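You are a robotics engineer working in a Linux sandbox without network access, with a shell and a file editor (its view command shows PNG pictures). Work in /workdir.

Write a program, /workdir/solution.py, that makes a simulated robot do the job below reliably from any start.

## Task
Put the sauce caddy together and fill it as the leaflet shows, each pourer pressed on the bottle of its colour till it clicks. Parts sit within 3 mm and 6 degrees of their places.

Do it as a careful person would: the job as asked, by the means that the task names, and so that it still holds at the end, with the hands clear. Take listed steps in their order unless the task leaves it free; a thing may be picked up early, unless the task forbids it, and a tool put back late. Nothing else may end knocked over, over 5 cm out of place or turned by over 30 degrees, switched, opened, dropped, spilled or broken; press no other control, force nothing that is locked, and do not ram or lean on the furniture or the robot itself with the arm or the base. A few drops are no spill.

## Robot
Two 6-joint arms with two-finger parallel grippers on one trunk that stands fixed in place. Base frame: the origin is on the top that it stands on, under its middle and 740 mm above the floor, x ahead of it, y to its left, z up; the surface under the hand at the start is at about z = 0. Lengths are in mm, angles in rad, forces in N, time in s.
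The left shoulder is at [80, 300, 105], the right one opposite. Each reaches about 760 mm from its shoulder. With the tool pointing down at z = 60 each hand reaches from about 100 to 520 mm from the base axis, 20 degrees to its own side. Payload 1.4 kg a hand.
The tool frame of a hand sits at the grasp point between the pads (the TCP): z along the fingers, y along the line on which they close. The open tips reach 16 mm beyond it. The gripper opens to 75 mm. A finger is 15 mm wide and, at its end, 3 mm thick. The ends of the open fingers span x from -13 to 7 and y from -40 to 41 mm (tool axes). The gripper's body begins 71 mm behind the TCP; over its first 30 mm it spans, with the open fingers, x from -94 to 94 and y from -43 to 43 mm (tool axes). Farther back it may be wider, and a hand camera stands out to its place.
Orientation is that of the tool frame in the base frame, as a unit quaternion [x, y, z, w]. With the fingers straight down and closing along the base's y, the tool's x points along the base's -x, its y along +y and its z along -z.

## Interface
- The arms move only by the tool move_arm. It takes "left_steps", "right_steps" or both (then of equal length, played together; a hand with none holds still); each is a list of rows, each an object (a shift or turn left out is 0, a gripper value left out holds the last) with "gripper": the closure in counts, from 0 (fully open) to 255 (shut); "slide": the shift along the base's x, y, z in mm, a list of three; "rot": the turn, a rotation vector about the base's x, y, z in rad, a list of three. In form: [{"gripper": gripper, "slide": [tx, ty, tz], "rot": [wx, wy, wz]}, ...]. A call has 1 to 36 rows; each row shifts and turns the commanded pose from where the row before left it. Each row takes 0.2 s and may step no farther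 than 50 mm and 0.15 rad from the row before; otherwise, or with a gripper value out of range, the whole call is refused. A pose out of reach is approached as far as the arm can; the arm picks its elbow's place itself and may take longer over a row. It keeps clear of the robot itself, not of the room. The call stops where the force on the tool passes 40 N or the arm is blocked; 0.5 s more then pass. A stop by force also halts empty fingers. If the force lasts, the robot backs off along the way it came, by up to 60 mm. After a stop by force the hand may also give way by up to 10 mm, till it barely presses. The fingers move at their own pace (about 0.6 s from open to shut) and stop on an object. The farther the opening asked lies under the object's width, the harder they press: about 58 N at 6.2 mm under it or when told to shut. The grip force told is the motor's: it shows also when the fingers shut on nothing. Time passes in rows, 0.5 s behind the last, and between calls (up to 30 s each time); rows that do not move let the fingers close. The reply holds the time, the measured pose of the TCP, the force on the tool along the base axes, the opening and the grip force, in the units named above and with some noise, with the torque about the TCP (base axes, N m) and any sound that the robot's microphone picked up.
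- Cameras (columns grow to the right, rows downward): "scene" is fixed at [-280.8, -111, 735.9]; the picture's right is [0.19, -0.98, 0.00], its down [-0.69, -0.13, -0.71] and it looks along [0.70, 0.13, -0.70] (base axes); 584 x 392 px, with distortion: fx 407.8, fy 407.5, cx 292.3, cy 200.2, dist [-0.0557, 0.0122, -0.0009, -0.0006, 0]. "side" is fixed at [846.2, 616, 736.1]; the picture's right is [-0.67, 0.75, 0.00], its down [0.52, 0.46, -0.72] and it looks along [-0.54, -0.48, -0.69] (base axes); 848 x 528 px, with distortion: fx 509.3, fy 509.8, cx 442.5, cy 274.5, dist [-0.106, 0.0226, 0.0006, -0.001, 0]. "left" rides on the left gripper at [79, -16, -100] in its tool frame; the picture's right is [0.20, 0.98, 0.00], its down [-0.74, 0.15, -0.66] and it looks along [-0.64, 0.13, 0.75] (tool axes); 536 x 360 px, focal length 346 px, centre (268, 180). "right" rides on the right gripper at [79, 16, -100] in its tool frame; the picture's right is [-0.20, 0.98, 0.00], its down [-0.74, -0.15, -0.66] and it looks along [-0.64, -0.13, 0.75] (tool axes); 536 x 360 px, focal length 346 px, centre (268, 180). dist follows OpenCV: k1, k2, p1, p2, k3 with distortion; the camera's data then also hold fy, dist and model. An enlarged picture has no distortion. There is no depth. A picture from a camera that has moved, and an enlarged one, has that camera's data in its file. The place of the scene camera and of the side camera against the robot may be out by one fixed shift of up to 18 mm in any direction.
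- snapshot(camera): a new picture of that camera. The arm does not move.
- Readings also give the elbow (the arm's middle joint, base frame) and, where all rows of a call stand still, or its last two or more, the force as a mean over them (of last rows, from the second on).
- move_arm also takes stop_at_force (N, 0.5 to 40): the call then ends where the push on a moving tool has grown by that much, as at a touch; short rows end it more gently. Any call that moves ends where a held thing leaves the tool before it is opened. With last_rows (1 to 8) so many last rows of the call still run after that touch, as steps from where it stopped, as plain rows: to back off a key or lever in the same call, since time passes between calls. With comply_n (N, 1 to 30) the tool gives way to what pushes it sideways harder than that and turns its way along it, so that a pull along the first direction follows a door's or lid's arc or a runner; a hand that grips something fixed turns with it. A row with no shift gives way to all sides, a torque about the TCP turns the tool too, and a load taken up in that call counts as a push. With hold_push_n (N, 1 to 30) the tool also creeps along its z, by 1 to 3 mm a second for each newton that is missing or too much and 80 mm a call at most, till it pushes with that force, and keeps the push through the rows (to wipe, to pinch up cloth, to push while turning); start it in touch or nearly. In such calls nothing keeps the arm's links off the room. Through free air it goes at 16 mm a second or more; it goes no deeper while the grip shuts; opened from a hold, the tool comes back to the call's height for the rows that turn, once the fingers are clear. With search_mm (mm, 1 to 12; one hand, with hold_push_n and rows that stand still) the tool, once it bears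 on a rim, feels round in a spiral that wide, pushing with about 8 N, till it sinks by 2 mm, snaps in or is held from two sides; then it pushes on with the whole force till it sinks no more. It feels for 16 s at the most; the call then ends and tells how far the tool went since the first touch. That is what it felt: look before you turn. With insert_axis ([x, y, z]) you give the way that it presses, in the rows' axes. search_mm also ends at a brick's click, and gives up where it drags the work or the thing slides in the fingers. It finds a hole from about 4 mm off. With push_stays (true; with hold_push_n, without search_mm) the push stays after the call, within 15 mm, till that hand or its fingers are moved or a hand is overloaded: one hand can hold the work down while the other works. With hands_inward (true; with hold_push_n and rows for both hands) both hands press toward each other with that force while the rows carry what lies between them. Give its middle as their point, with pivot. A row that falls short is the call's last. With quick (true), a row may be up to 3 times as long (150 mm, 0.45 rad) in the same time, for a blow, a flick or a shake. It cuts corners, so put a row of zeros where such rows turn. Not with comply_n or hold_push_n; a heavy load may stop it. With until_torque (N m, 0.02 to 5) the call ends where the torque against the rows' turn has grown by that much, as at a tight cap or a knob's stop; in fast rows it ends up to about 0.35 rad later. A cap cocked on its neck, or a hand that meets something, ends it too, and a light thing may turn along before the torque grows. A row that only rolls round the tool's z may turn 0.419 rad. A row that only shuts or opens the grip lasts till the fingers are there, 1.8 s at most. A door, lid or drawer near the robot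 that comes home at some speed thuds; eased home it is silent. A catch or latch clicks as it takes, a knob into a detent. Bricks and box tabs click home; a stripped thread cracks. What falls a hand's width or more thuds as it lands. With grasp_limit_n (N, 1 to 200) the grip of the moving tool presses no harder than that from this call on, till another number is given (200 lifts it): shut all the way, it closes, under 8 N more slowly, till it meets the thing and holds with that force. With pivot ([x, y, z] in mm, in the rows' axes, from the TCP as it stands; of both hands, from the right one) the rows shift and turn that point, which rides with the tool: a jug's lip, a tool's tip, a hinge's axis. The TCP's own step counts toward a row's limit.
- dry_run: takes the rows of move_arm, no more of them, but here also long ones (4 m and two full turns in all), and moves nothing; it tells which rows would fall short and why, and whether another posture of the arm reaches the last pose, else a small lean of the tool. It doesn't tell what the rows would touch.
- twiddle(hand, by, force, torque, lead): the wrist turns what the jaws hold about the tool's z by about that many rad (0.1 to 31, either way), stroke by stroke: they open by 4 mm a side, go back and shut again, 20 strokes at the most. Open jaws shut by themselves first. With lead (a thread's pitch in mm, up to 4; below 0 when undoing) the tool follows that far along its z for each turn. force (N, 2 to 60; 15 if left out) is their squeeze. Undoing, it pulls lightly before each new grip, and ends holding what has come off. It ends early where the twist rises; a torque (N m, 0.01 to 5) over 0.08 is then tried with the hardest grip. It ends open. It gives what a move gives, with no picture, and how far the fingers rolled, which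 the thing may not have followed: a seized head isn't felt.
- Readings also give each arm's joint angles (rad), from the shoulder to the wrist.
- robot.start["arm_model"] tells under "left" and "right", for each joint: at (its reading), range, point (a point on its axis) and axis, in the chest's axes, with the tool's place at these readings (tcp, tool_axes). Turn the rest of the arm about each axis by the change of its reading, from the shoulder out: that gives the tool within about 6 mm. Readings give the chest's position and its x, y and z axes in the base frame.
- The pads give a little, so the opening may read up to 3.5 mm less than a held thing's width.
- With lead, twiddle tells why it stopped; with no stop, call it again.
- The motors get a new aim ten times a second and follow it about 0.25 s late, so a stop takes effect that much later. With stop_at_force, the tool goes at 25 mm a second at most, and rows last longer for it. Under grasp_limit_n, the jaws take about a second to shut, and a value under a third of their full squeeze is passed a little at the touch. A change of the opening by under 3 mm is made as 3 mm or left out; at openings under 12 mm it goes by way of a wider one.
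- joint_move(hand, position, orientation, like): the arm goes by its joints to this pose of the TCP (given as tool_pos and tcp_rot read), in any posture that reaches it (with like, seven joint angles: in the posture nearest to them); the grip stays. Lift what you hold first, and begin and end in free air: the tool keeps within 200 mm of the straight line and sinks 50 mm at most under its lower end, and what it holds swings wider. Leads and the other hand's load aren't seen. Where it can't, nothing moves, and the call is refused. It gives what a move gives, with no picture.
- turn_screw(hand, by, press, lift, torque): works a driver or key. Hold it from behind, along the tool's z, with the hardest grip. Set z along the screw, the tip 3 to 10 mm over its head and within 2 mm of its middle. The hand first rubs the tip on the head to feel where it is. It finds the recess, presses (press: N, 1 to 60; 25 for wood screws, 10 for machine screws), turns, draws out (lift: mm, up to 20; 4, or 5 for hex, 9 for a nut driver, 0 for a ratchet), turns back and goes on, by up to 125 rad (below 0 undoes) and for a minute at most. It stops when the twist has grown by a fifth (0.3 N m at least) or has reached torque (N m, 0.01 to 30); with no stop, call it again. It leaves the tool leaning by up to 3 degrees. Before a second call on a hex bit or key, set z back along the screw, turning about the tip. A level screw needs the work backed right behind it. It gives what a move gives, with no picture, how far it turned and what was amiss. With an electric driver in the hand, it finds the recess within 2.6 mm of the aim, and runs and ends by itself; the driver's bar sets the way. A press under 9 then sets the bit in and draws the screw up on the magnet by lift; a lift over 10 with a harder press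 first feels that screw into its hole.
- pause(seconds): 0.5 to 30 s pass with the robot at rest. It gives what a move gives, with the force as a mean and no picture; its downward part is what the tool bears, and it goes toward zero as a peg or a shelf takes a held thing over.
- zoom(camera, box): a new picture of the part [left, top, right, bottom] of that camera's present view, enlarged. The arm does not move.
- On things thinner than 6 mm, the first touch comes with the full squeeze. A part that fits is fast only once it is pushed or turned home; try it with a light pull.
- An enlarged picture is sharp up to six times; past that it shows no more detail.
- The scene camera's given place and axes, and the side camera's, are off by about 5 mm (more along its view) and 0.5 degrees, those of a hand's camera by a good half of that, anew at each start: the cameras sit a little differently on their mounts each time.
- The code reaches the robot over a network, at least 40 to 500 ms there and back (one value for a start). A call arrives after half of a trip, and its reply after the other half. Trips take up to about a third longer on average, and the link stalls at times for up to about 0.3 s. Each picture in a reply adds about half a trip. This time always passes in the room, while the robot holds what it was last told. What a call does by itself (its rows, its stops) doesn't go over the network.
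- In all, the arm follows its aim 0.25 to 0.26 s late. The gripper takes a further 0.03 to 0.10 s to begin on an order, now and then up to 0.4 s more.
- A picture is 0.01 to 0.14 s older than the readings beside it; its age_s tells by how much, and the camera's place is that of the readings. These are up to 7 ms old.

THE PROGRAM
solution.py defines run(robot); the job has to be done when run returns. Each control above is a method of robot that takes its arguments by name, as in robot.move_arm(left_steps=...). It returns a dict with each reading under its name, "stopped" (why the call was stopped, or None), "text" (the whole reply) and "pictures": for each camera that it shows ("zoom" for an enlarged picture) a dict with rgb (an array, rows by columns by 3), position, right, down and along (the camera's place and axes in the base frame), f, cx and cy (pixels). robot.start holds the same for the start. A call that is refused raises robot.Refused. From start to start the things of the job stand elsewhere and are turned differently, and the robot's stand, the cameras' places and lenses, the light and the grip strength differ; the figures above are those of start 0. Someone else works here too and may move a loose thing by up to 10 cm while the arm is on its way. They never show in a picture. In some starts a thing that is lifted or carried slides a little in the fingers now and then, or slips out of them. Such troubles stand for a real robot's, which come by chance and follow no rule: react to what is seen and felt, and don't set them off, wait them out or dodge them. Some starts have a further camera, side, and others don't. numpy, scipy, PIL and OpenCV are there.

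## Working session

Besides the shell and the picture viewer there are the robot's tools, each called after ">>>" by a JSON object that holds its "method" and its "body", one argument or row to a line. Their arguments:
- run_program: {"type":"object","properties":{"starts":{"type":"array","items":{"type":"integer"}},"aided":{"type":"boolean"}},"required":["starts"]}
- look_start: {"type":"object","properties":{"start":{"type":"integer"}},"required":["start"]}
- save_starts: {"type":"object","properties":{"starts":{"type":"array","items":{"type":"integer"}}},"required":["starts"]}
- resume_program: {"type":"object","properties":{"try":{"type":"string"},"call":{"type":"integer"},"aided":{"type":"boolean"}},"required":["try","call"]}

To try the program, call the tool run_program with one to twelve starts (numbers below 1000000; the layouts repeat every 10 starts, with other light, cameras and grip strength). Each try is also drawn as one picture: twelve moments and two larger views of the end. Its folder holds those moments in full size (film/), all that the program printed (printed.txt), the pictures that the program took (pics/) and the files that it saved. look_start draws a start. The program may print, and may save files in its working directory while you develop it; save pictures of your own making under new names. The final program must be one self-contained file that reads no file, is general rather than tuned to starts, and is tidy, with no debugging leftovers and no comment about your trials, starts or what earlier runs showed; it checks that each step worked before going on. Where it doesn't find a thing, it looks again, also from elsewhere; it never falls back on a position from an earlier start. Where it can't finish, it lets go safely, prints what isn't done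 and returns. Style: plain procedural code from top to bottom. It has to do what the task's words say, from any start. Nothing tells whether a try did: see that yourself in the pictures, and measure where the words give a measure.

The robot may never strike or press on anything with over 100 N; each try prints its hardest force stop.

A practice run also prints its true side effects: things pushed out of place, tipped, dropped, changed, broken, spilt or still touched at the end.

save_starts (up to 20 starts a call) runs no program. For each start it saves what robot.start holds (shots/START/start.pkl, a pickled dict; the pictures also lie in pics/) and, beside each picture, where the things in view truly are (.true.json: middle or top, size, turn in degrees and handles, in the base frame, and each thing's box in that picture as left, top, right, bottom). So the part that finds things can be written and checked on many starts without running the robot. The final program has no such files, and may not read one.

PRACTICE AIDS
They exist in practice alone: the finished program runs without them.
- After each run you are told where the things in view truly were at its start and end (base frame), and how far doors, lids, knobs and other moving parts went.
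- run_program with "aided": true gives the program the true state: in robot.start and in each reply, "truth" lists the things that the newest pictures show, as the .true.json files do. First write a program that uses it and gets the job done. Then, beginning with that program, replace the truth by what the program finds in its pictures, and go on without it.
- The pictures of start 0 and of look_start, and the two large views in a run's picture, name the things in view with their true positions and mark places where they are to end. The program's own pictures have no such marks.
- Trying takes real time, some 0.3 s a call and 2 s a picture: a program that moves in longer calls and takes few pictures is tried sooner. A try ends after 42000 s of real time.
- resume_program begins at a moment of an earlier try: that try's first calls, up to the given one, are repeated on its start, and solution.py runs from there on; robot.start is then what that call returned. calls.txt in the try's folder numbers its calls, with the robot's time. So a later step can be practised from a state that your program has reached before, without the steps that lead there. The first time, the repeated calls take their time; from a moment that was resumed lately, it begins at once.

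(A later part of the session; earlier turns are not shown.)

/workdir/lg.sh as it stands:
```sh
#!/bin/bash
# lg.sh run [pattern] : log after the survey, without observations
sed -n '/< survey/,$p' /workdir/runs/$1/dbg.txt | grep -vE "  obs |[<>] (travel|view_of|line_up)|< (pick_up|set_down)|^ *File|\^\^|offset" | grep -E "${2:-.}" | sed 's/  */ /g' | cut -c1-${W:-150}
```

```bash
cd /workdir && grep -v '  obs' runs/024_start70/dbg.txt | awk '$1>600' | cut -c1-170 | grep -v 'feel\|press' | head -90
```

```text
 603 JUMP blue bottle [-5.1  1.6  1. ] on left at [343.0, 226.0, 122.0] tilt 2
 604 < travel True cpu 1.8
 607 lined blue bottle bel [ 0.3 -0.3 45.4] lean 0.2 true [-0.3  0.9 45. ] tilt 0 0 F [-2.2 -0.5 -2.8]
 609 lowered blue bottle bel [ 0.4 -0.6  5.1] lean 0.3 true [-0.3 -0.1  4. ] tilt 0 0 F [ 1.4  0.1 -0.1]
 609 < lead_in None cpu 2.0
 609 > set_down blue bottle caddy
 614 seated blue bottle bel [ 0.9  0.7 -0.1] lean 0.1 true [-0.3 -0.1 -0. ] tilt 0 0 F [0.9 0.  1.5]
 617 placed blue bottle bel [ 0.2 -0.7 -0. ] lean 0.1 true [-0.3 -0.1 -0. ] tilt 0 0
 617 < set_down None cpu 0.4
 617 plan yellow bottle left cost 1.0 tilt 10 [ 0.  0. 64.]
 617 > pick_up yellow bottle left
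 619 > travel left
 626 < travel True cpu 0.2
 634 gripped yellow bottle width 42.9 force 34.4
 635 < pick_up None cpu 0.3
 635 > lead_in yellow bottle caddy
 635 > travel left
 644 JUMP yellow bottle [-5.1  3.5  0.7] on left at [412.0, 234.0, 129.0] tilt 1
 645 < travel True cpu 0.7
 649 lined yellow bottle bel [ 0.3 -0.4 45.7] lean 0.3 true [-0.6  0.4 45. ] tilt 0 0 F [ 1.3  0.6 -0.4]
 652 lowered yellow bottle bel [-0.1  0.9  4.6] lean 0.2 true [-1.6  0.4  4. ] tilt 0 0 F [ 0.4  0.  -0.5]
 652 < lead_in None cpu 0.8
 652 > set_down yellow bottle caddy
 654 seated yellow bottle bel [-1.2  0.6  0.1] lean 0.0 true [-1.6  0.4 -0. ] tilt 0 0 F [ 0.5 -0.5  0.7]
 657 placed yellow bottle bel [-1.7 -0.7 -0. ] lean 0.1 true [-1.6  0.4 -0. ] tilt 0 0
 657 < set_down None cpu 0.3
 657 plan yellow bottle left cost 0.8 tilt 0 [ 0.  0. 64.]
 657 > pick_up yellow bottle left
 659 > travel left
 662 < travel True cpu 0.2
 668 gripped yellow bottle width 42.9 force 34.6
 669 < pick_up None cpu 0.3
 669 > set_down yellow bottle caddy
 672 seated yellow bottle bel [-0.3 -0.3  0.2] lean 0.5 true [-0.6  0.4 -0. ] tilt 0 0 F [1.9 0.4 2.4]
 674 placed yellow bottle bel [-0.2 -0.3  0. ] lean 0.1 true [-0.6  1.4 -0.1] tilt 0 0
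 674 < set_down None cpu 0.4
 674 plan red pourer left cost 0.8 tilt 20 [ 0.  0. 19.]
 674 > pick_up red pourer left
 676 > travel left
 680 < travel True cpu 0.2
 687 gripped red pourer width 27.8 force 57.7
 688 < pick_up None cpu 0.2
 688 > lead_in red pourer red bottle
 688 > travel left
 692 < travel True cpu 0.4
 703 lined red pourer bel [ 0.3  0.1 16.6] lean 0.0 true [-0.   0.1 15.5] tilt 0 0 F [ 0.3 -0.9  0.5] bot [-0.4  0.1 -0. ]
 715 lowered red pourer bel [0.2 0.5 3.5] lean 0.2 true [-0.   1.1  2.5] tilt 1 0 F [ 0.6 -1.   0.2] bot [-0.4  0.1 -0. ]
 715 < lead_in None cpu 1.2
 721 KEY heard snap
 723 eased red pourer bel [-0.7  0.6  2.3] lean 0.3 true [1.  0.1 0.5] tilt 1 1 F [-0.5  0.2 -2.9] bot [ 1.6 -0.9 -0. ]
 723 > set_down red bottle caddy
 729 seated red bottle bel [-0.2  1.5  0.2] lean 0.0 true [ 0.1  1.4 -0. ] tilt 0 0 F [-2.4  1.4  0.1]
 732 placed red bottle bel [0.4 1.6 0. ] lean 0.1 true [ 0.1  1.4 -0. ] tilt 0 0
 732 < set_down None cpu 0.5
 732 plan red bottle left cost 1.2 tilt 30 [ 0.  0. 64.]
 732 > pick_up red bottle left
 733 > travel left
 735 < travel True cpu 0.1
 741 gripped red bottle width 42.6 force 34.5
 742 < pick_up None cpu 0.2
 742 > set_down red bottle caddy
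 748 seated red bottle bel [ 0.8 -0.2  0.4] lean 0.2 true [ 1.1 -1.6 -0.1] tilt 1 0 F [-1.2  0.4  4.3]
 751 placed red bottle bel [ 1.4 -1.6  0. ] lean 0.1 true [ 2.1 -1.6 -0.1] tilt 0 0
 751 < set_down None cpu 0.6
 751 plan red bottle left cost 1.3 tilt 30 [ 0.  0. 64.]
 751 > pick_up red bottle left
 753 > travel left
 756 < travel True cpu 0.2
 764 gripped red bottle width 42.7 force 38.4
 765 < pick_up None cpu 0.3
 765 > set_down red bottle caddy
 772 seated red bottle bel [-1.1  1.5 -0.1] lean 0.3 true [ 0.1  0.5 -0.1] tilt 1 0 F [-0.7  0.5  2.9]
 775 placed red bottle bel [-0.2  1.3  0. ] lean 0.1 true [ 0.1  0.5 -0.1] tilt 0 0
 775 < set_down None cpu 0.5
 775 plan blue pourer left cost 0.9 tilt 10 [ 0.  0. 19.]
 775 > pick_up blue pourer left
 777 > travel left
 782 < travel True cpu 0.3
 790 gripped blue pourer width 27.8 force 58.2
 791 < pick_up None cpu 0.4
 791 > lead_in blue pourer blue bottle
 791 > travel left
 798 < travel True cpu 0.4
 805 lined blue pourer bel [-0.  -0.2 16.7] lean 0.2 true [-0.1  0.1 15.5] tilt 0 0 F [ 0.   0.7 -0.7] bot [-0.1  0.2  0. ]
 812 lowered blue pourer bel [ 0.2 -0.7 10.1] lean 0.2 true [-0.1 -0.9  8.5] tilt 0 0 F [2.2 1.1 6.2] bot [-0.1  0.2  0. ]
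 814 > view_of right
 814 > travel right
 817 < travel True cpu 0.0
 817 < view_of  cpu 0.1
 820 lined blue pourer bel [ 0.1 -0.3 16.9] lean 0.1 true [-0.  -0.9 15.5] tilt 0 0 F [ 0.5 -0.3 -0.1] bot [ 0.1 -0.1 -0. ]
```

```bash
cd /workdir && grep -v '  obs' runs/024_start70/dbg.txt | awk '$1>880' | cut -c1-170 | grep -v 'feel\|press\|travel' | head -70;  W=200 ./lg.sh 024_start70 'choose|plan drag' | head
```

```text
 893 gripped yellow pourer width 27.8 force 57.7
 894 < pick_up None cpu 0.3
 894 > lead_in yellow pourer yellow bottle
 910 lined yellow pourer bel [ 0.3  0.3 17.2] lean 0.1 true [-1.  -0.9 16.5] tilt 0 0 F [ 0.7 -0.5  0.2] bot [-0.2 -0.6  0. ]
 921 lowered yellow pourer bel [0.1 0.1 5.2] lean 0.1 true [-1.  -0.9  4.5] tilt 0 1 F [ 0.5 -0.4  0.9] bot [-0.2 -0.6  0. ]
 921 < lead_in None cpu 1.1
 930 KEY heard snap
 932 eased yellow pourer bel [-1.4 -0.1  3.1] lean 0.3 true [1.  0.1 0.5] tilt 1 1 F [-1.6  0.9 -2.8] bot [ 2.8 -0.6 -2. ]
 932 > set_down yellow bottle caddy
 936 seated yellow bottle bel [ 0.3 -0.1  0.5] lean 0.4 true [-0.5 -0.7 -0. ] tilt 1 0 F [0.2 0.1 4.1]
 939 placed yellow bottle bel [-0.5 -0.6 -0. ] lean 0.1 true [-1.5 -0.7 -0. ] tilt 0 0
 939 < set_down None cpu 0.4
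 939 > choose_holder_pose
 939 < choose_holder_pose  cpu 0.0
 939 > choose_caddy_pose
 939 < choose_caddy_pose  cpu 1.7
 939 > choose_holder_pose
 939 < choose_holder_pose  cpu 0.0
 939 > choose_caddy_pose
 939 < choose_caddy_pose  cpu 1.7
 939 > choose_holder_pose
 939 < choose_holder_pose  cpu 0.0
 939 > choose_caddy_pose
 939 < choose_caddy_pose  cpu 2.0
 939 > choose_holder_pose
 939 < choose_holder_pose  cpu 0.0
 939 > choose_caddy_pose
 939 < choose_caddy_pose  cpu 2.0
 939 > choose_holder_pose
 939 < choose_holder_pose  cpu 0.0
 939 > choose_caddy_pose
 939 < choose_caddy_pose  cpu 2.0
 939 > choose_holder_pose
 939 < choose_holder_pose  cpu 0.0
 939 > choose_caddy_pose
 939 < choose_caddy_pose  cpu 2.0
 939 > choose_holder_pose
 939 < choose_holder_pose  cpu 0.0
 939 > choose_caddy_pose
 939 < choose_caddy_pose  cpu 1.7
 939 > choose_holder_pose
 939 < choose_holder_pose  cpu 0.0
 939 > choose_caddy_pose
 939 < choose_caddy_pose  cpu 1.6
 939 > choose_holder_pose
 939 < choose_holder_pose  cpu 0.0
 939 > choose_caddy_pose
 939 < choose_caddy_pose  cpu 1.5
 939 > choose_holder_pose
 939 < choose_holder_pose  cpu 0.0
 939 > choose_caddy_pose
 939 < choose_caddy_pose  cpu 1.7
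 939 > choose_holder_pose
 939 < choose_holder_pose  cpu 0.0
 939 > choose_caddy_pose
 939 < choose_caddy_pose  cpu 1.7
 939 > choose_holder_pose
 939 < choose_holder_pose  cpu 0.0
 939 > choose_caddy_pose
 939 < choose_caddy_pose  cpu 1.6
 973 SCORE fir 1.1 sec 0.1 han 1.0 red 1.2 blu 0.1 yel 1.6 red 1.3 blu 0.5 yel 1.7 chi 288.9 pep 223.4 too 186.8
 973    truth caddy err [-2.7 -1.2  0.3] yaw -0.7 tilt 0
 973    truth first divider err [-3.9 -0.8  0.1] yaw 179.3 tilt 0
 973    truth second divider err [-2.6 -1.3  0. ] yaw 179.3 tilt 0
 973    truth handle board err [-3.8 -1.1  0.4] yaw 179.4 tilt 0
 973    truth chilli pot err [ 414.  -353.7    0. ]  tilt 0
 973    truth pepper shaker err [-5.5  2.2  0. ]  tilt 0
 973    truth toothpick pot err [-4.9 -0.2 -0. ]  tilt 0
 973    truth red bottle err [-3.  -0.4  0.3]  tilt 0
 973    truth red pourer err [-3.  -0.4  1.4]  tilt 0
 304 > choose_holder_pose
 304 < choose_holder_pose cpu 0.0
 304 > choose_caddy_pose
 304 < choose_caddy_pose cpu 15.2
 304 plan drag caddy left cost 0.4 [] [-153.5 80.2 0. 0. 0. -29.9]
 939 > choose_holder_pose
 939 < choose_holder_pose cpu 0.0
 939 > choose_caddy_pose
 939 < choose_caddy_pose cpu 1.7
 939 > choose_holder_pose
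```

```bash
cd /workdir && sed -n '/> search chilli/,/< survey/p' runs/024_start70/dbg.txt | cut -c1-170 | grep -v 'travel' | head -120; cat dev/show.py dev/crop.py
```

```text
 122 > search chilli pot
 122   obs 20 right chilli pot NO sup 0.42 d2 7 n 200 step [-12.3 -11.5  -0.4  -0.1   0.   -0.3] sig [6.5 6.7 1.2]
 122   obs 14 right chilli pot NO sup 0.54 d2 40 n 208 step [ 32.6 -18.4   2.8   0.1  -0.2  -0.1] sig [6.5 6.7 1.5]
 122   obs 26 scene chilli pot NO sup 0.55 d2 84 n 159 step [ 52.6 -21.1   1.3  -0.    0.    0.1] sig [7.5 6.6 3.6]
 122   obs 21 right chilli pot NO sup 0.34 d2 9 n 151 step [15.5 -1.7  1.4  0.  -0.1  0.1] sig [6.6 6.7 1.5]
 122   obs 13 left chilli pot NO sup 0.48 d2 8 n 208 step [-4.9  6.5 -2.   0.1  0.   0.1] sig [6.5 7.  1.4]
 122   obs 15 right chilli pot NO sup 0.46 d2 35 n 171 step [32.1 -8.6  2.7  0.2 -0.3  0.1] sig [6.7 6.7 1.6]
 122   obs 24 scene chilli pot NO sup 0.51 d2 33 n 159 step [ 30.7 -13.7   2.4  -0.    0.    0. ] sig [7.5 6.6 3.6]
 122   obs 8 left chilli pot NO sup 0.48 d2 17 n 196 step [-3.7  8.3  3.  -0.1 -0.1  0.1] sig [6.5 7.1 1.5]
 122 guess chilli pot None lean 0 [473.3 -85.    0. ] 0.0
 122   obs 26 scene chilli pot NO sup 0.39 d2 14 n 215 step [22.8  7.2  0.2  0.  -0.   0.4] sig [7.2 6.5 3.3]
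 122   obs 9 left chilli pot NO sup 0.50 d2 10 n 202 step [  9.1 -12.2  -0.1  -0.1   0.1  -0. ] sig [6.7 6.6 1.6]
 122   obs 24 scene chilli pot NO sup 0.40 d2 6 n 215 step [  0.8 -12.9   2.1   0.    0.   -0.1] sig [7.2 6.5 3.3]
 122   obs 15 right chilli pot NO sup 0.34 d2 3 n 194 step [-0.9 -8.4  0.1  0.1  0.  -0.1] sig [6.6 6.5 1.3]
 122   obs 30 left chilli pot NO sup 0.45 d2 22 n 202 step [ 23.  -13.8  -1.6   0.1  -0.    0.2] sig [6.6 6.7 1.7]
 122   obs 5 left chilli pot NO sup 0.45 d2 13 n 202 step [22.  -6.8  0.7 -0.1 -0.1  0.3] sig [6.7 6.8 1.8]
 122   obs 21 right chilli pot NO sup 0.34 d2 1 n 106 step [ 6.9 -1.   0.4  0.  -0.   0.1] sig [6.6 6.5 1.5]
 122   obs 12 left chilli pot NO sup 0.47 d2 9 n 202 step [15.5  1.8 -1.1  0.   0.   0.3] sig [6.7 7.  1.5]
 122 guess chilli pot None lean 0 [ 394.3 -160.6    0. ] 0.0
 122   obs 3 scene chilli pot NO sup 0.37 d2 0 n 177 step [ 3.5 -2.3 -0.6  0.   0.  -0.1] sig [7.9 7.1 3.6]
 122   obs 18 right chilli pot NO sup 0.26 d2 8 n 190 step [  7.9 -16.2  -0.    0.    0.   -0.5] sig [6.4 7.1 1.6]
 122   obs 27 scene chilli pot NO sup 0.40 d2 5 n 177 step [10.7 -0.2 -3.8  0.   0.  -0.1] sig [7.9 7.1 3.6]
 122   obs 26 scene chilli pot NO sup 0.41 d2 3 n 177 step [ 9.  -0.7 -2.6  0.   0.  -0.1] sig [7.9 7.1 3.6]
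 122   obs 14 right chilli pot NO sup 0.32 d2 2 n 202 step [-5.3 -2.5 -0.8 -0.   0.  -0. ] sig [6.6 7.2 1.9]
 122   obs 21 right chilli pot NO sup 0.46 d2 42 n 179 step [ 34.3 -21.9   3.4   0.1  -0.3  -0.7] sig [6.7 7.1 1.8]
 122   obs 7 left chilli pot NO sup 0.50 d2 23 n 155 step [-15.2  25.8   1.7   0.   -0.1   0.7] sig [6.7 7.1 2. ]
 122   obs 19 right chilli pot NO sup 0.47 d2 14 n 147 step [-11.8 -20.1  -1.8  -0.1   0.2  -0.5] sig [6.9 7.1 1.7]
 122 guess chilli pot None lean 0 [616.8  67.5   0. ] 0.0
 122   obs 3 scene chilli pot NO sup 0.38 d2 28 n 182 step [32.5 14.2 -1.6 -0.  -0.   0.4] sig [7.6 6.9 3.6]
 122   obs 27 scene chilli pot NO sup 0.43 d2 3 n 182 step [ 5.8 -8.5  0.8  0.   0.  -0.2] sig [7.6 6.9 3.6]
 122   obs 20 right chilli pot NO sup 0.42 d2 10 n 202 step [12.6 -2.9  2.7  0.  -0.3 -0. ] sig [6.4 7.  1.4]
 122   obs 26 scene chilli pot NO sup 0.46 d2 8 n 182 step [  0.9 -10.2   4.4  -0.    0.   -0.2] sig [7.6 6.9 3.6]
 122   obs 17 right chilli pot NO sup 0.43 d2 19 n 164 step [-9.6 26.2 -1.  -0.   0.   0.6] sig [6.6 6.9 1.4]
 122   obs 14 right chilli pot NO sup 0.51 d2 31 n 204 step [ 17.6 -31.6  -1.   -0.    0.1  -0.7] sig [6.5 7.  1.7]
 122   obs 22 right chilli pot NO sup 0.53 d2 36 n 172 step [35.4 -3.5  2.3  0.1 -0.2 -0. ] sig [6.6 6.9 1.5]
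 122   obs 9 left chilli pot NO sup 0.49 d2 43 n 161 step [-40.5  11.7  -1.4   0.1   0.2   0.1] sig [6.7 6.9 1.6]
 122 guess chilli pot None lean 0 [549.1  -5.4   0. ] 0.0
 122   obs 3 scene chilli pot NO sup 0.41 d2 4 n 142 step [ 0.9 10.9  1.5  0.   0.   0.2] sig [7.4 6.6 3.6]
 122   obs 9 left chilli pot NO sup 0.43 d2 2 n 201 step [ 4.5 -2.7 -0.5  0.1  0.  -0. ] sig [6.5 6.6 1.3]
 122   obs 19 right chilli pot NO sup 0.39 d2 5 n 202 step [11.1  6.1  0.3  0.1 -0.   0.1] sig [6.5 6.7 1.2]
 122   obs 10 left chilli pot NO sup 0.37 d2 12 n 172 step [ 7.8 -7.4 -3.4  0.1  0.2 -0.1] sig [6.5 6.6 1.6]
 122   obs 17 right chilli pot NO sup 0.44 d2 32 n 136 step [34.5 -3.3 -0.9  0.1 -0.   0.1] sig [6.5 6.6 1.3]
 122   obs 11 left chilli pot NO sup 0.43 d2 1 n 170 step [ 1.  -3.1 -0.  -0.  -0.  -0. ] sig [6.6 6.6 1.4]
 122   obs 22 right chilli pot NO sup 0.46 d2 15 n 136 step [ 14.7 -19.2  -0.4  -0.    0.   -0.3] sig [6.5 6.6 1.4]
 122   obs 5 left chilli pot NO sup 0.44 d2 5 n 199 step [-1.3 -1.   1.8 -0.1 -0.1 -0. ] sig [6.6 6.8 1.7]
 122 guess chilli pot None lean 0 [450.1 -26.7   0. ] 0.0
 122   obs 26 scene chilli pot OK sup 0.50 d2 21 n 215 step [27.6 12.9 -0.7 -0.  -0.   0.6] sig [7.3 6.5 3.3]
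 122   obs 24 scene chilli pot NO sup 0.48 d2 5 n 151 step [ 4.3 -0.3 -4.2  0.  -0.  -0.2] sig [4.  0.5 3.8]
 122   obs 9 left chilli pot NO sup 0.48 d2 30 n 148 step [-6.7  2.  -5.8  0.5  0.5 -0.3] sig [1.9 1.7 1.7]
 122   obs 15 right chilli pot NO sup 0.46 d2 16 n 143 step [ 0.1 -2.6 -4.1 -0.3  0.3 -0.3] sig [1.9 1.1 1.5]
 122   obs 30 left chilli pot NO sup 0.45 d2 5 n 148 step [-2.9  1.2  0.3  0.1  0.1 -0.1] sig [1.6 2.3 1.9]
 122   obs 5 left chilli pot OK sup 0.56 d2 25 n 146 step [ 6.6  2.5  4.6 -0.2 -0.4  0.5] sig [2.1 2.7 2. ]
 122   obs 12 left chilli pot OK sup 0.58 d2 3 n 139 step [-0.3  0.7 -1.1  0.1  0.1  0. ] sig [2.  3.4 1.7]
 122   obs 8 left chilli pot OK sup 0.60 d2 6 n 84 step [-2.1 -1.9 -2.2  0.1  0.2 -0.1] sig [1.5 4.2 1.8]
 122 guess chilli pot None lean 0 [ 412.3 -193.6    0. ] 0.0
 122   obs 26 scene chilli pot NO sup 0.42 d2 6 n 212 step [ 8.9 11.4  0.9 -0.   0.   0.3] sig [7.2 6.6 3.3]
 122   obs 21 right chilli pot NO sup 0.37 d2 12 n 213 step [12.9 13.2 -1.4 -0.1  0.   0.3] sig [6.6 6.6 1.4]
 122   obs 14 right chilli pot NO sup 0.48 d2 36 n 216 step [ 35.  -13.9   0.1   0.   -0.1   0.1] sig [6.5 6.6 1.5]
 122   obs 20 right chilli pot NO sup 0.33 d2 22 n 163 step [ 13.  -24.3   1.3   0.    0.   -0.3] sig [6.5 6.7 1.2]
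 122   obs 16 right chilli pot NO sup 0.46 d2 36 n 202 step [36.5 -7.2  0.6 -0.  -0.1  0.3] sig [6.6 6.6 1.2]
 122   obs 24 scene chilli pot NO sup 0.44 d2 4 n 212 step [ 6.7 11.1  0.3 -0.  -0.   0.2] sig [7.2 6.6 3.3]
 122   obs 15 right chilli pot NO sup 0.32 d2 5 n 204 step [ 2.4 -7.9 -1.6 -0.   0.1 -0.1] sig [6.6 6.6 1.5]
 122   obs 9 left chilli pot NO sup 0.48 d2 32 n 108 step [ 27.  -21.7  -1.   -0.   -0.1  -0. ] sig [6.6 6.7 1.6]
 122 guess chilli pot None lean 0 [ 438.6 -114.4    0. ] 0.0
 122   obs 21 right chilli pot NO sup 0.33 d2 69 n 216 step [ 44.9 -27.    1.3   0.   -0.1   0.1] sig [6.5 6.5 1.3]
 122   obs 26 scene chilli pot NO sup 0.37 d2 8 n 215 step [17.1 -4.  -1.6 -0.  -0.   0.1] sig [7.1 6.5 3.3]
 122   obs 16 right chilli pot NO sup 0.42 d2 4 n 202 step [ 2.2  3.1  1.4  0.1 -0.1  0.1] sig [6.6 6.5 1.2]
 122   obs 20 right chilli pot NO sup 0.34 d2 13 n 164 step [-15.8   7.7   1.8   0.   -0.   -0. ] sig [6.5 6.6 1.2]
 122   obs 14 right chilli pot NO sup 0.43 d2 19 n 197 step [17.  21.6 -0.7  0.  -0.1  0.5] sig [6.5 6.6 1.5]
 122   obs 9 left chilli pot NO sup 0.45 d2 2 n 183 step [ 0.7  6.5  0.2  0.  -0.   0.1] sig [6.5 6.5 1.3]
 122   obs 24 scene chilli pot NO sup 0.39 d2 68 n 215 step [ 20.7 -47.5   1.6   0.    0.   -0.4] sig [7.1 6.5 3.3]
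 122   obs 15 right chilli pot NO sup 0.38 d2 14 n 206 step [21.3 -7.7 -0.2 -0.  -0.1  0.1] sig [6.6 6.5 1.4]
 122 guess chilli pot None lean 0 [ 395.1 -105.5    0. ] 0.0
 122 < search False cpu 23.2
 122 > view_of left
 160 < view_of  cpu 0.1
 160 > view_of right
 171 < view_of  cpu 0.2
 171 > search chilli pot
 171   obs 26 scene chilli pot NO sup 0.48 d2 34 n 215 step [ 27.2 -21.1   2.4  -0.    0.    0.1] sig [7.2 6.5 3.3]
 171   obs 9 left chilli pot NO sup 0.50 d2 9 n 202 step [  7.9 -11.5  -0.6  -0.1   0.1  -0. ] sig [6.6 6.6 1.4]
 171   obs 24 scene chilli pot NO sup 0.48 d2 65 n 215 step [52.4  3.9 -0.6  0.   0.   0.8] sig [7.2 6.5 3.3]
 171   obs 15 right chilli pot NO sup 0.44 d2 35 n 194 step [ 34.6 -14.5   0.    0.1  -0.1   0.3] sig [6.6 6.5 1.3]
 171   obs 30 left chilli pot NO sup 0.45 d2 22 n 202 step [ 23.1 -14.   -1.7   0.1   0.    0.2] sig [6.6 6.7 1.7]
 171   obs 5 left chilli pot NO sup 0.52 d2 64 n 202 step [ 30.9 -29.8   7.   -0.4  -0.6   0.1] sig [6.7 6.8 1.8]
 171   obs 21 right chilli pot NO sup 0.35 d2 2 n 105 step [ 7.  -0.6  0.5 -0.  -0.   0.1] sig [6.6 6.5 1.5]
 171   obs 12 left chilli pot NO sup 0.47 d2 9 n 202 step [15.9  1.  -1.2  0.   0.   0.3] sig [6.7 7.  1.5]
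 171 guess chilli pot None lean 0 [ 394.3 -160.8    0. ] 0.0
 171   obs 3 scene chilli pot NO sup 0.37 d2 1 n 179 step [ 3.9 -3.1 -2.   0.   0.  -0.1] sig [7.9 7.2 3.6]
 171   obs 18 right chilli pot NO sup 0.33 d2 8 n 194 step [-7.  -5.2  3.   0.  -0.2 -0.1] sig [6.4 7.2 1.6]
 171   obs 27 scene chilli pot NO sup 0.39 d2 5 n 179 step [11.1 -9.4 -0.5  0.  -0.  -0.3] sig [7.9 7.2 3.6]
 171   obs 26 scene chilli pot NO sup 0.41 d2 4 n 179 step [  9.4 -10.    0.2   0.   -0.   -0.3] sig [7.9 7.2 3.6]
 171   obs 14 right chilli pot NO sup 0.32 d2 3 n 202 step [-8.7 -4.4 -1.  -0.1  0.1 -0.1] sig [6.6 7.2 1.9]
 171   obs 21 right chilli pot NO sup 0.45 d2 24 n 181 step [ -8.8 -27.2  -3.9  -0.2   0.3  -0.7] sig [6.7 7.2 1.8]
 171   obs 7 left chilli pot NO sup 0.50 d2 22 n 154 step [-18.1  23.7   1.2   0.   -0.    0.7] sig [6.7 7.1 2. ]
 171   obs 19 right chilli pot NO sup 0.37 d2 8 n 149 step [13.5  9.2 -0.5  0.   0.   0.2] sig [6.9 7.1 1.7]
 171 guess chilli pot None lean 0 [620.4  69.6   0. ] 0.0
 171   obs 20 right chilli pot NO sup 0.43 d2 8 n 200 step [-12.2 -12.2  -1.2   0.    0.2  -0.3] sig [6.5 6.7 1.2]
 171   obs 14 right chilli pot NO sup 0.54 d2 43 n 208 step [ 32.2 -21.7   3.    0.1  -0.2  -0.2] sig [6.5 6.7 1.5]
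 171   obs 26 scene chilli pot NO sup 0.52 d2 39 n 148 step [ 36.2 -17.6  -1.8   0.    0.   -0. ] sig [7.5 6.6 3.6]
 171   obs 13 left chilli pot NO sup 0.48 d2 7 n 206 step [-5.5  3.3 -2.   0.1 -0.   0. ] sig [6.5 7.  1.4]
 171   obs 15 right chilli pot NO sup 0.53 d2 82 n 164 step [55.7 -7.8  2.8  0.2 -0.3  0.2] sig [6.7 6.7 1.6]
 171   obs 21 right chilli pot NO sup 0.35 d2 4 n 131 step [12.2  3.   0.1  0.  -0.   0.1] sig [6.6 6.7 1.6]
 171   obs 8 left chilli pot NO sup 0.47 d2 11 n 191 step [-6.2 13.8  1.5 -0.   0.   0.2] sig [6.5 7.1 1.5]
 171   obs 24 scene chilli pot NO sup 0.54 d2 35 n 148 step [ 30.  -17.3   2.6  -0.    0.   -0. ] sig [7.5 6.6 3.6]
 171 guess chilli pot None lean 0 [473.8 -81.7   0. ] 0.0
 171   obs 3 scene chilli pot NO sup 0.41 d2 3 n 182 step [ 2.2 -9.3  2.2  0.   0.  -0.2] sig [7.6 6.9 3.6]
 171   obs 27 scene chilli pot NO sup 0.43 d2 3 n 182 step [ 5.4 -8.6  0.2  0.   0.  -0.2] sig [7.6 6.9 3.6]
 171   obs 20 right chilli pot NO sup 0.41 d2 6 n 202 step [15.   4.4  0.5  0.  -0.1  0.1] sig [6.4 7.  1.4]
 171   obs 26 scene chilli pot NO sup 0.46 d2 7 n 182 step [  0.  -10.5   4.1  -0.    0.   -0.2] sig [7.6 6.9 3.6]
 171   obs 17 right chilli pot NO sup 0.44 d2 9 n 164 step [-17.6   6.6  -0.2  -0.    0.1   0.1] sig [6.6 6.9 1.4]
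 171   obs 14 right chilli pot NO sup 0.51 d2 37 n 204 step [ 17.1 -36.8  -0.1  -0.    0.   -0.9] sig [6.5 7.  1.7]
 171   obs 22 right chilli pot NO sup 0.48 d2 3 n 175 step [ 8.2 -8.8  0.2  0.  -0.  -0.2] sig [6.6 6.9 1.5]
 171   obs 9 left chilli pot NO sup 0.49 d2 45 n 161 step [-41.6  11.3  -1.3   0.1   0.2   0.1] sig [6.7 6.9 1.6]
 171 guess chilli pot None lean 0 [550.2  -5.1   0. ] 0.0
 171   obs 26 scene chilli pot NO sup 0.41 d2 6 n 212 step [ 6.1 12.8  1.1 -0.   0.   0.3] sig [7.3 6.6 3.3]
 171   obs 21 right chilli pot NO sup 0.38 d2 16 n 213 step [13.  15.3 -2.  -0.1  0.   0.4] sig [6.6 6.6 1.4]
 171   obs 14 right chilli pot NO sup 0.48 d2 29 n 216 step [ 24.9 -22.9   0.4  -0.1  -0.   -0.1] sig [6.5 6.6 1.5]
 171   obs 20 right chilli pot NO sup 0.32 d2 19 n 160 step [  4.8 -27.5   1.2   0.   -0.   -0.4] sig [6.5 6.7 1.3]
 171   obs 16 right chilli pot NO sup 0.46 d2 36 n 202 step [37.9 -5.5  0.3 -0.  -0.1  0.3] sig [6.6 6.6 1.2]
# show.py run ids... : pictures with the fitted outlines
import sys,pickle,cv2,numpy as np,glob
d=glob.glob('/workdir/runs/'+sys.argv[1])[0]; M=[]
f=open(d+'/marks.pkl','rb')
try:
    while True: M.append(pickle.load(f))
except Exception: pass
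ims=[]; a=sys.argv[2:]; W=int(a.pop(0)[1:]) if a[0][0]=='w' else 536; bare=a[0]=='bare' and a.pop(0)
for i in map(int,a):
    p=pickle.load(open(d+'/p%03d.pkl'%i,'rb')); im=cv2.imdecode(p['rgb'],1); im=np.clip(255*(im/255.)**.75,0,255).astype('u1'); k=W/im.shape[1]
    im=cv2.resize(im,None,fx=k,fy=k,interpolation=cv2.INTER_AREA if k<1 else cv2.INTER_CUBIC)
    for n,m in ({m[1]:m for m in M if m[0]==i} if not bare else {}).items():
        for u,v in ((m[3]+.5)*k).astype(int):
            if 0<=u<im.shape[1] and 0<=v<im.shape[0]: im[v,u]=(0,255,0) if m[2] else (255,0,255)
    cv2.putText(im,'%d %s'%(i,p['camera']),(3,14),0,.5,(0,255,255)); c=np.zeros((int(W*.675),W,3),'u1'); c[:im.shape[0]]=im[:len(c),:W]; ims.append(c)
n=max(1,min(len(ims),1620//W))
while len(ims)%n: ims.append(ims[0]*0)
cv2.imwrite('/workdir/m.png',np.vstack([np.hstack(ims[i:i+n]) for i in range(0,len(ims),n)]))
# crop.py run name ids... : enlarged crops round the fitted outline of one thing (bare | marked)
import sys,pickle,cv2,numpy as np,glob
d=glob.glob('/workdir/runs/'+sys.argv[1])[0]; name=sys.argv[2]; M=[]
f=open(d+'/marks.pkl','rb')
try:
    while True: M.append(pickle.load(f))
except Exception: pass
ims=[]; S=400 if len(sys.argv)<=11 else 270
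for i in map(int,sys.argv[3:]):
    p=pickle.load(open(d+'/p%03d.pkl'%i,'rb')); im=cv2.imdecode(p['rgb'],1); im=np.clip(255*(im/255.)**.75,0,255).astype('u1')
    ms={m[1]:m for m in M if m[0]==i}; px=ms[name][3] if name in ms else np.array([[0,0],im.shape[1::-1]]); c=(px.min(0)+px.max(0))/2; r=max(25,(1.1 if name in ms else 1)*abs(px-c).max()*(1.5 if 'pourer' in name else 1.1)); k=S/2/r
    im=cv2.warpAffine(im,np.array([[k,0,S/2-k*c[0]],[0,k,S/2-k*c[1]]]),(S,S),flags=cv2.INTER_CUBIC)
    for n,m in ms.items():
        for u,v in (m[3]-c)*k+S/2: cv2.circle(im,(int(round(u)),int(round(v))),1,((0,255,0) if n==name else (255,255,0)) if m[2] else (255,0,255),-1)
    cv2.putText(im,'%d %s'%(i,p['camera']),(3,14),0,.5,(0,255,255)); ims.append(im)
n=min(len(ims),1620//S)
while len(ims)%n: ims.append(ims[0]*0)
cv2.imwrite('/workdir/m.png',np.vstack([np.hstack(ims[i:i+n]) for i in range(0,len(ims),n)]))
```

```bash
cd /workdir && sed -n '/> search chilli/,/< survey/p' runs/024_start70/dbg.txt | grep -E 'guess|search|view_of' | cut -c1-100 | awk '{printf "%s ;", $0} END {print ""}' | sed 's/chilli pot None lean 0//g; s/  */ /g' | fold -w 200; ls runs/024_start70/p*.pkl | wc -l; python3 dev/show.py 024_start70 bare 0 23 24 25 26 27 29 30 31
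```

```text
 122 > search chilli pot ; 122 guess [473.3 -85. 0. ] 0.0 ; 122 guess [ 394.3 -160.6 0. ] 0.0 ; 122 guess [616.8 67.5 0. ] 0.0 ; 122 guess [549.1 -5.4 0. ] 0.0 ; 122 guess [450.1 -26.7 0. ] 0.0 ; 122 
guess [ 412.3 -193.6 0. ] 0.0 ; 122 guess [ 438.6 -114.4 0. ] 0.0 ; 122 guess [ 395.1 -105.5 0. ] 0.0 ; 122 < search False cpu 23.2 ; 122 > view_of left ; 160 < view_of cpu 0.1 ; 160 > view_of right ;
 171 < view_of cpu 0.2 ; 171 > search chilli pot ; 171 guess [ 394.3 -160.8 0. ] 0.0 ; 171 guess [620.4 69.6 0. ] 0.0 ; 171 guess [473.8 -81.7 0. ] 0.0 ; 171 guess [550.2 -5.1 0. ] 0.0 ; 171 guess [ 4
38.5 -116.4 0. ] 0.0 ; 171 guess [448.8 -26.8 0. ] 0.0 ; 171 guess [ 430. -197.8 0. ] 0.5103419409648828 ; 171 guess [ 397.4 -105.9 0. ] 0.0 ; 171 < search False cpu 28.1 ; 171 > view_of left ; 209 < 
view_of cpu 0.2 ; 209 > view_of right ; 217 < view_of cpu 0.1 ; 217 > search chilli pot ; 217 guess [ 395.9 -158.5 0. ] 0.0 ; 217 guess [474.4 -81.8 0. ] 0.0 ; 217 guess [547.6 -6.4 0. ] 0.0 ; 217 gue
ss [ 441.4 -115.1 0. ] 0.0 ; 217 guess [ 408.8 -192.4 0. ] 0.0 ; 217 guess [619.5 68.2 0. ] 0.0 ; 217 guess [387. -98.6 0. ] 0.0 ; 217 guess [513.8 -36.7 0. ] 0.0 ; 217 < search False cpu 23.7 ; 217 >
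 view_of left ; 249 < view_of cpu 0.2 ; 249 > view_of right ; 260 < view_of cpu 0.1 ; 260 > search chilli pot ; 260 guess [475.3 -80.1 0. ] 0.0 ; 260 guess [ 395.7 -157.3 0. ] 0.0 ; 260 guess [542.5 -
13.9 0. ] 0.0 ; 260 guess [ 441.6 -114. 0. ] 0.0 ; 260 guess [ 431. -187.3 0.1] 0.5133480387690665 ; 260 guess [615.9 66.9 0. ] 0.0 ; 260 guess [ 388.2 -100.9 0. ] 0.0 ; 260 guess [513.9 -36.5 0. ] 0.
0 ; 260 < search False cpu 22.8 ; 260 > view_of left ; 294 < view_of cpu 0.2 ; 294 > view_of right ; 304 < view_of cpu 0.1 ; 304 > search chilli pot ; 304 guess [ 396.8 -159.8 0. ] 0.0 ; 304 guess [ 4
36.5 -200.4 0. ] 0.5350529331530005 ; 304 guess [475.1 -80.1 0. ] 0.0 ; 304 guess [548.2 -5.8 0. ] 0.0 ; 304 guess [619.2 67. 0. ] 0.0 ; 304 guess [387.6 -89.6 0. ] 0.0 ; 304 guess [-164.9 -321. 0. ] 
0.0 ; 304 guess [-120.8 -423.8 0. ] 0.0 ; 304 < search True cpu 15.4 ;
170
```

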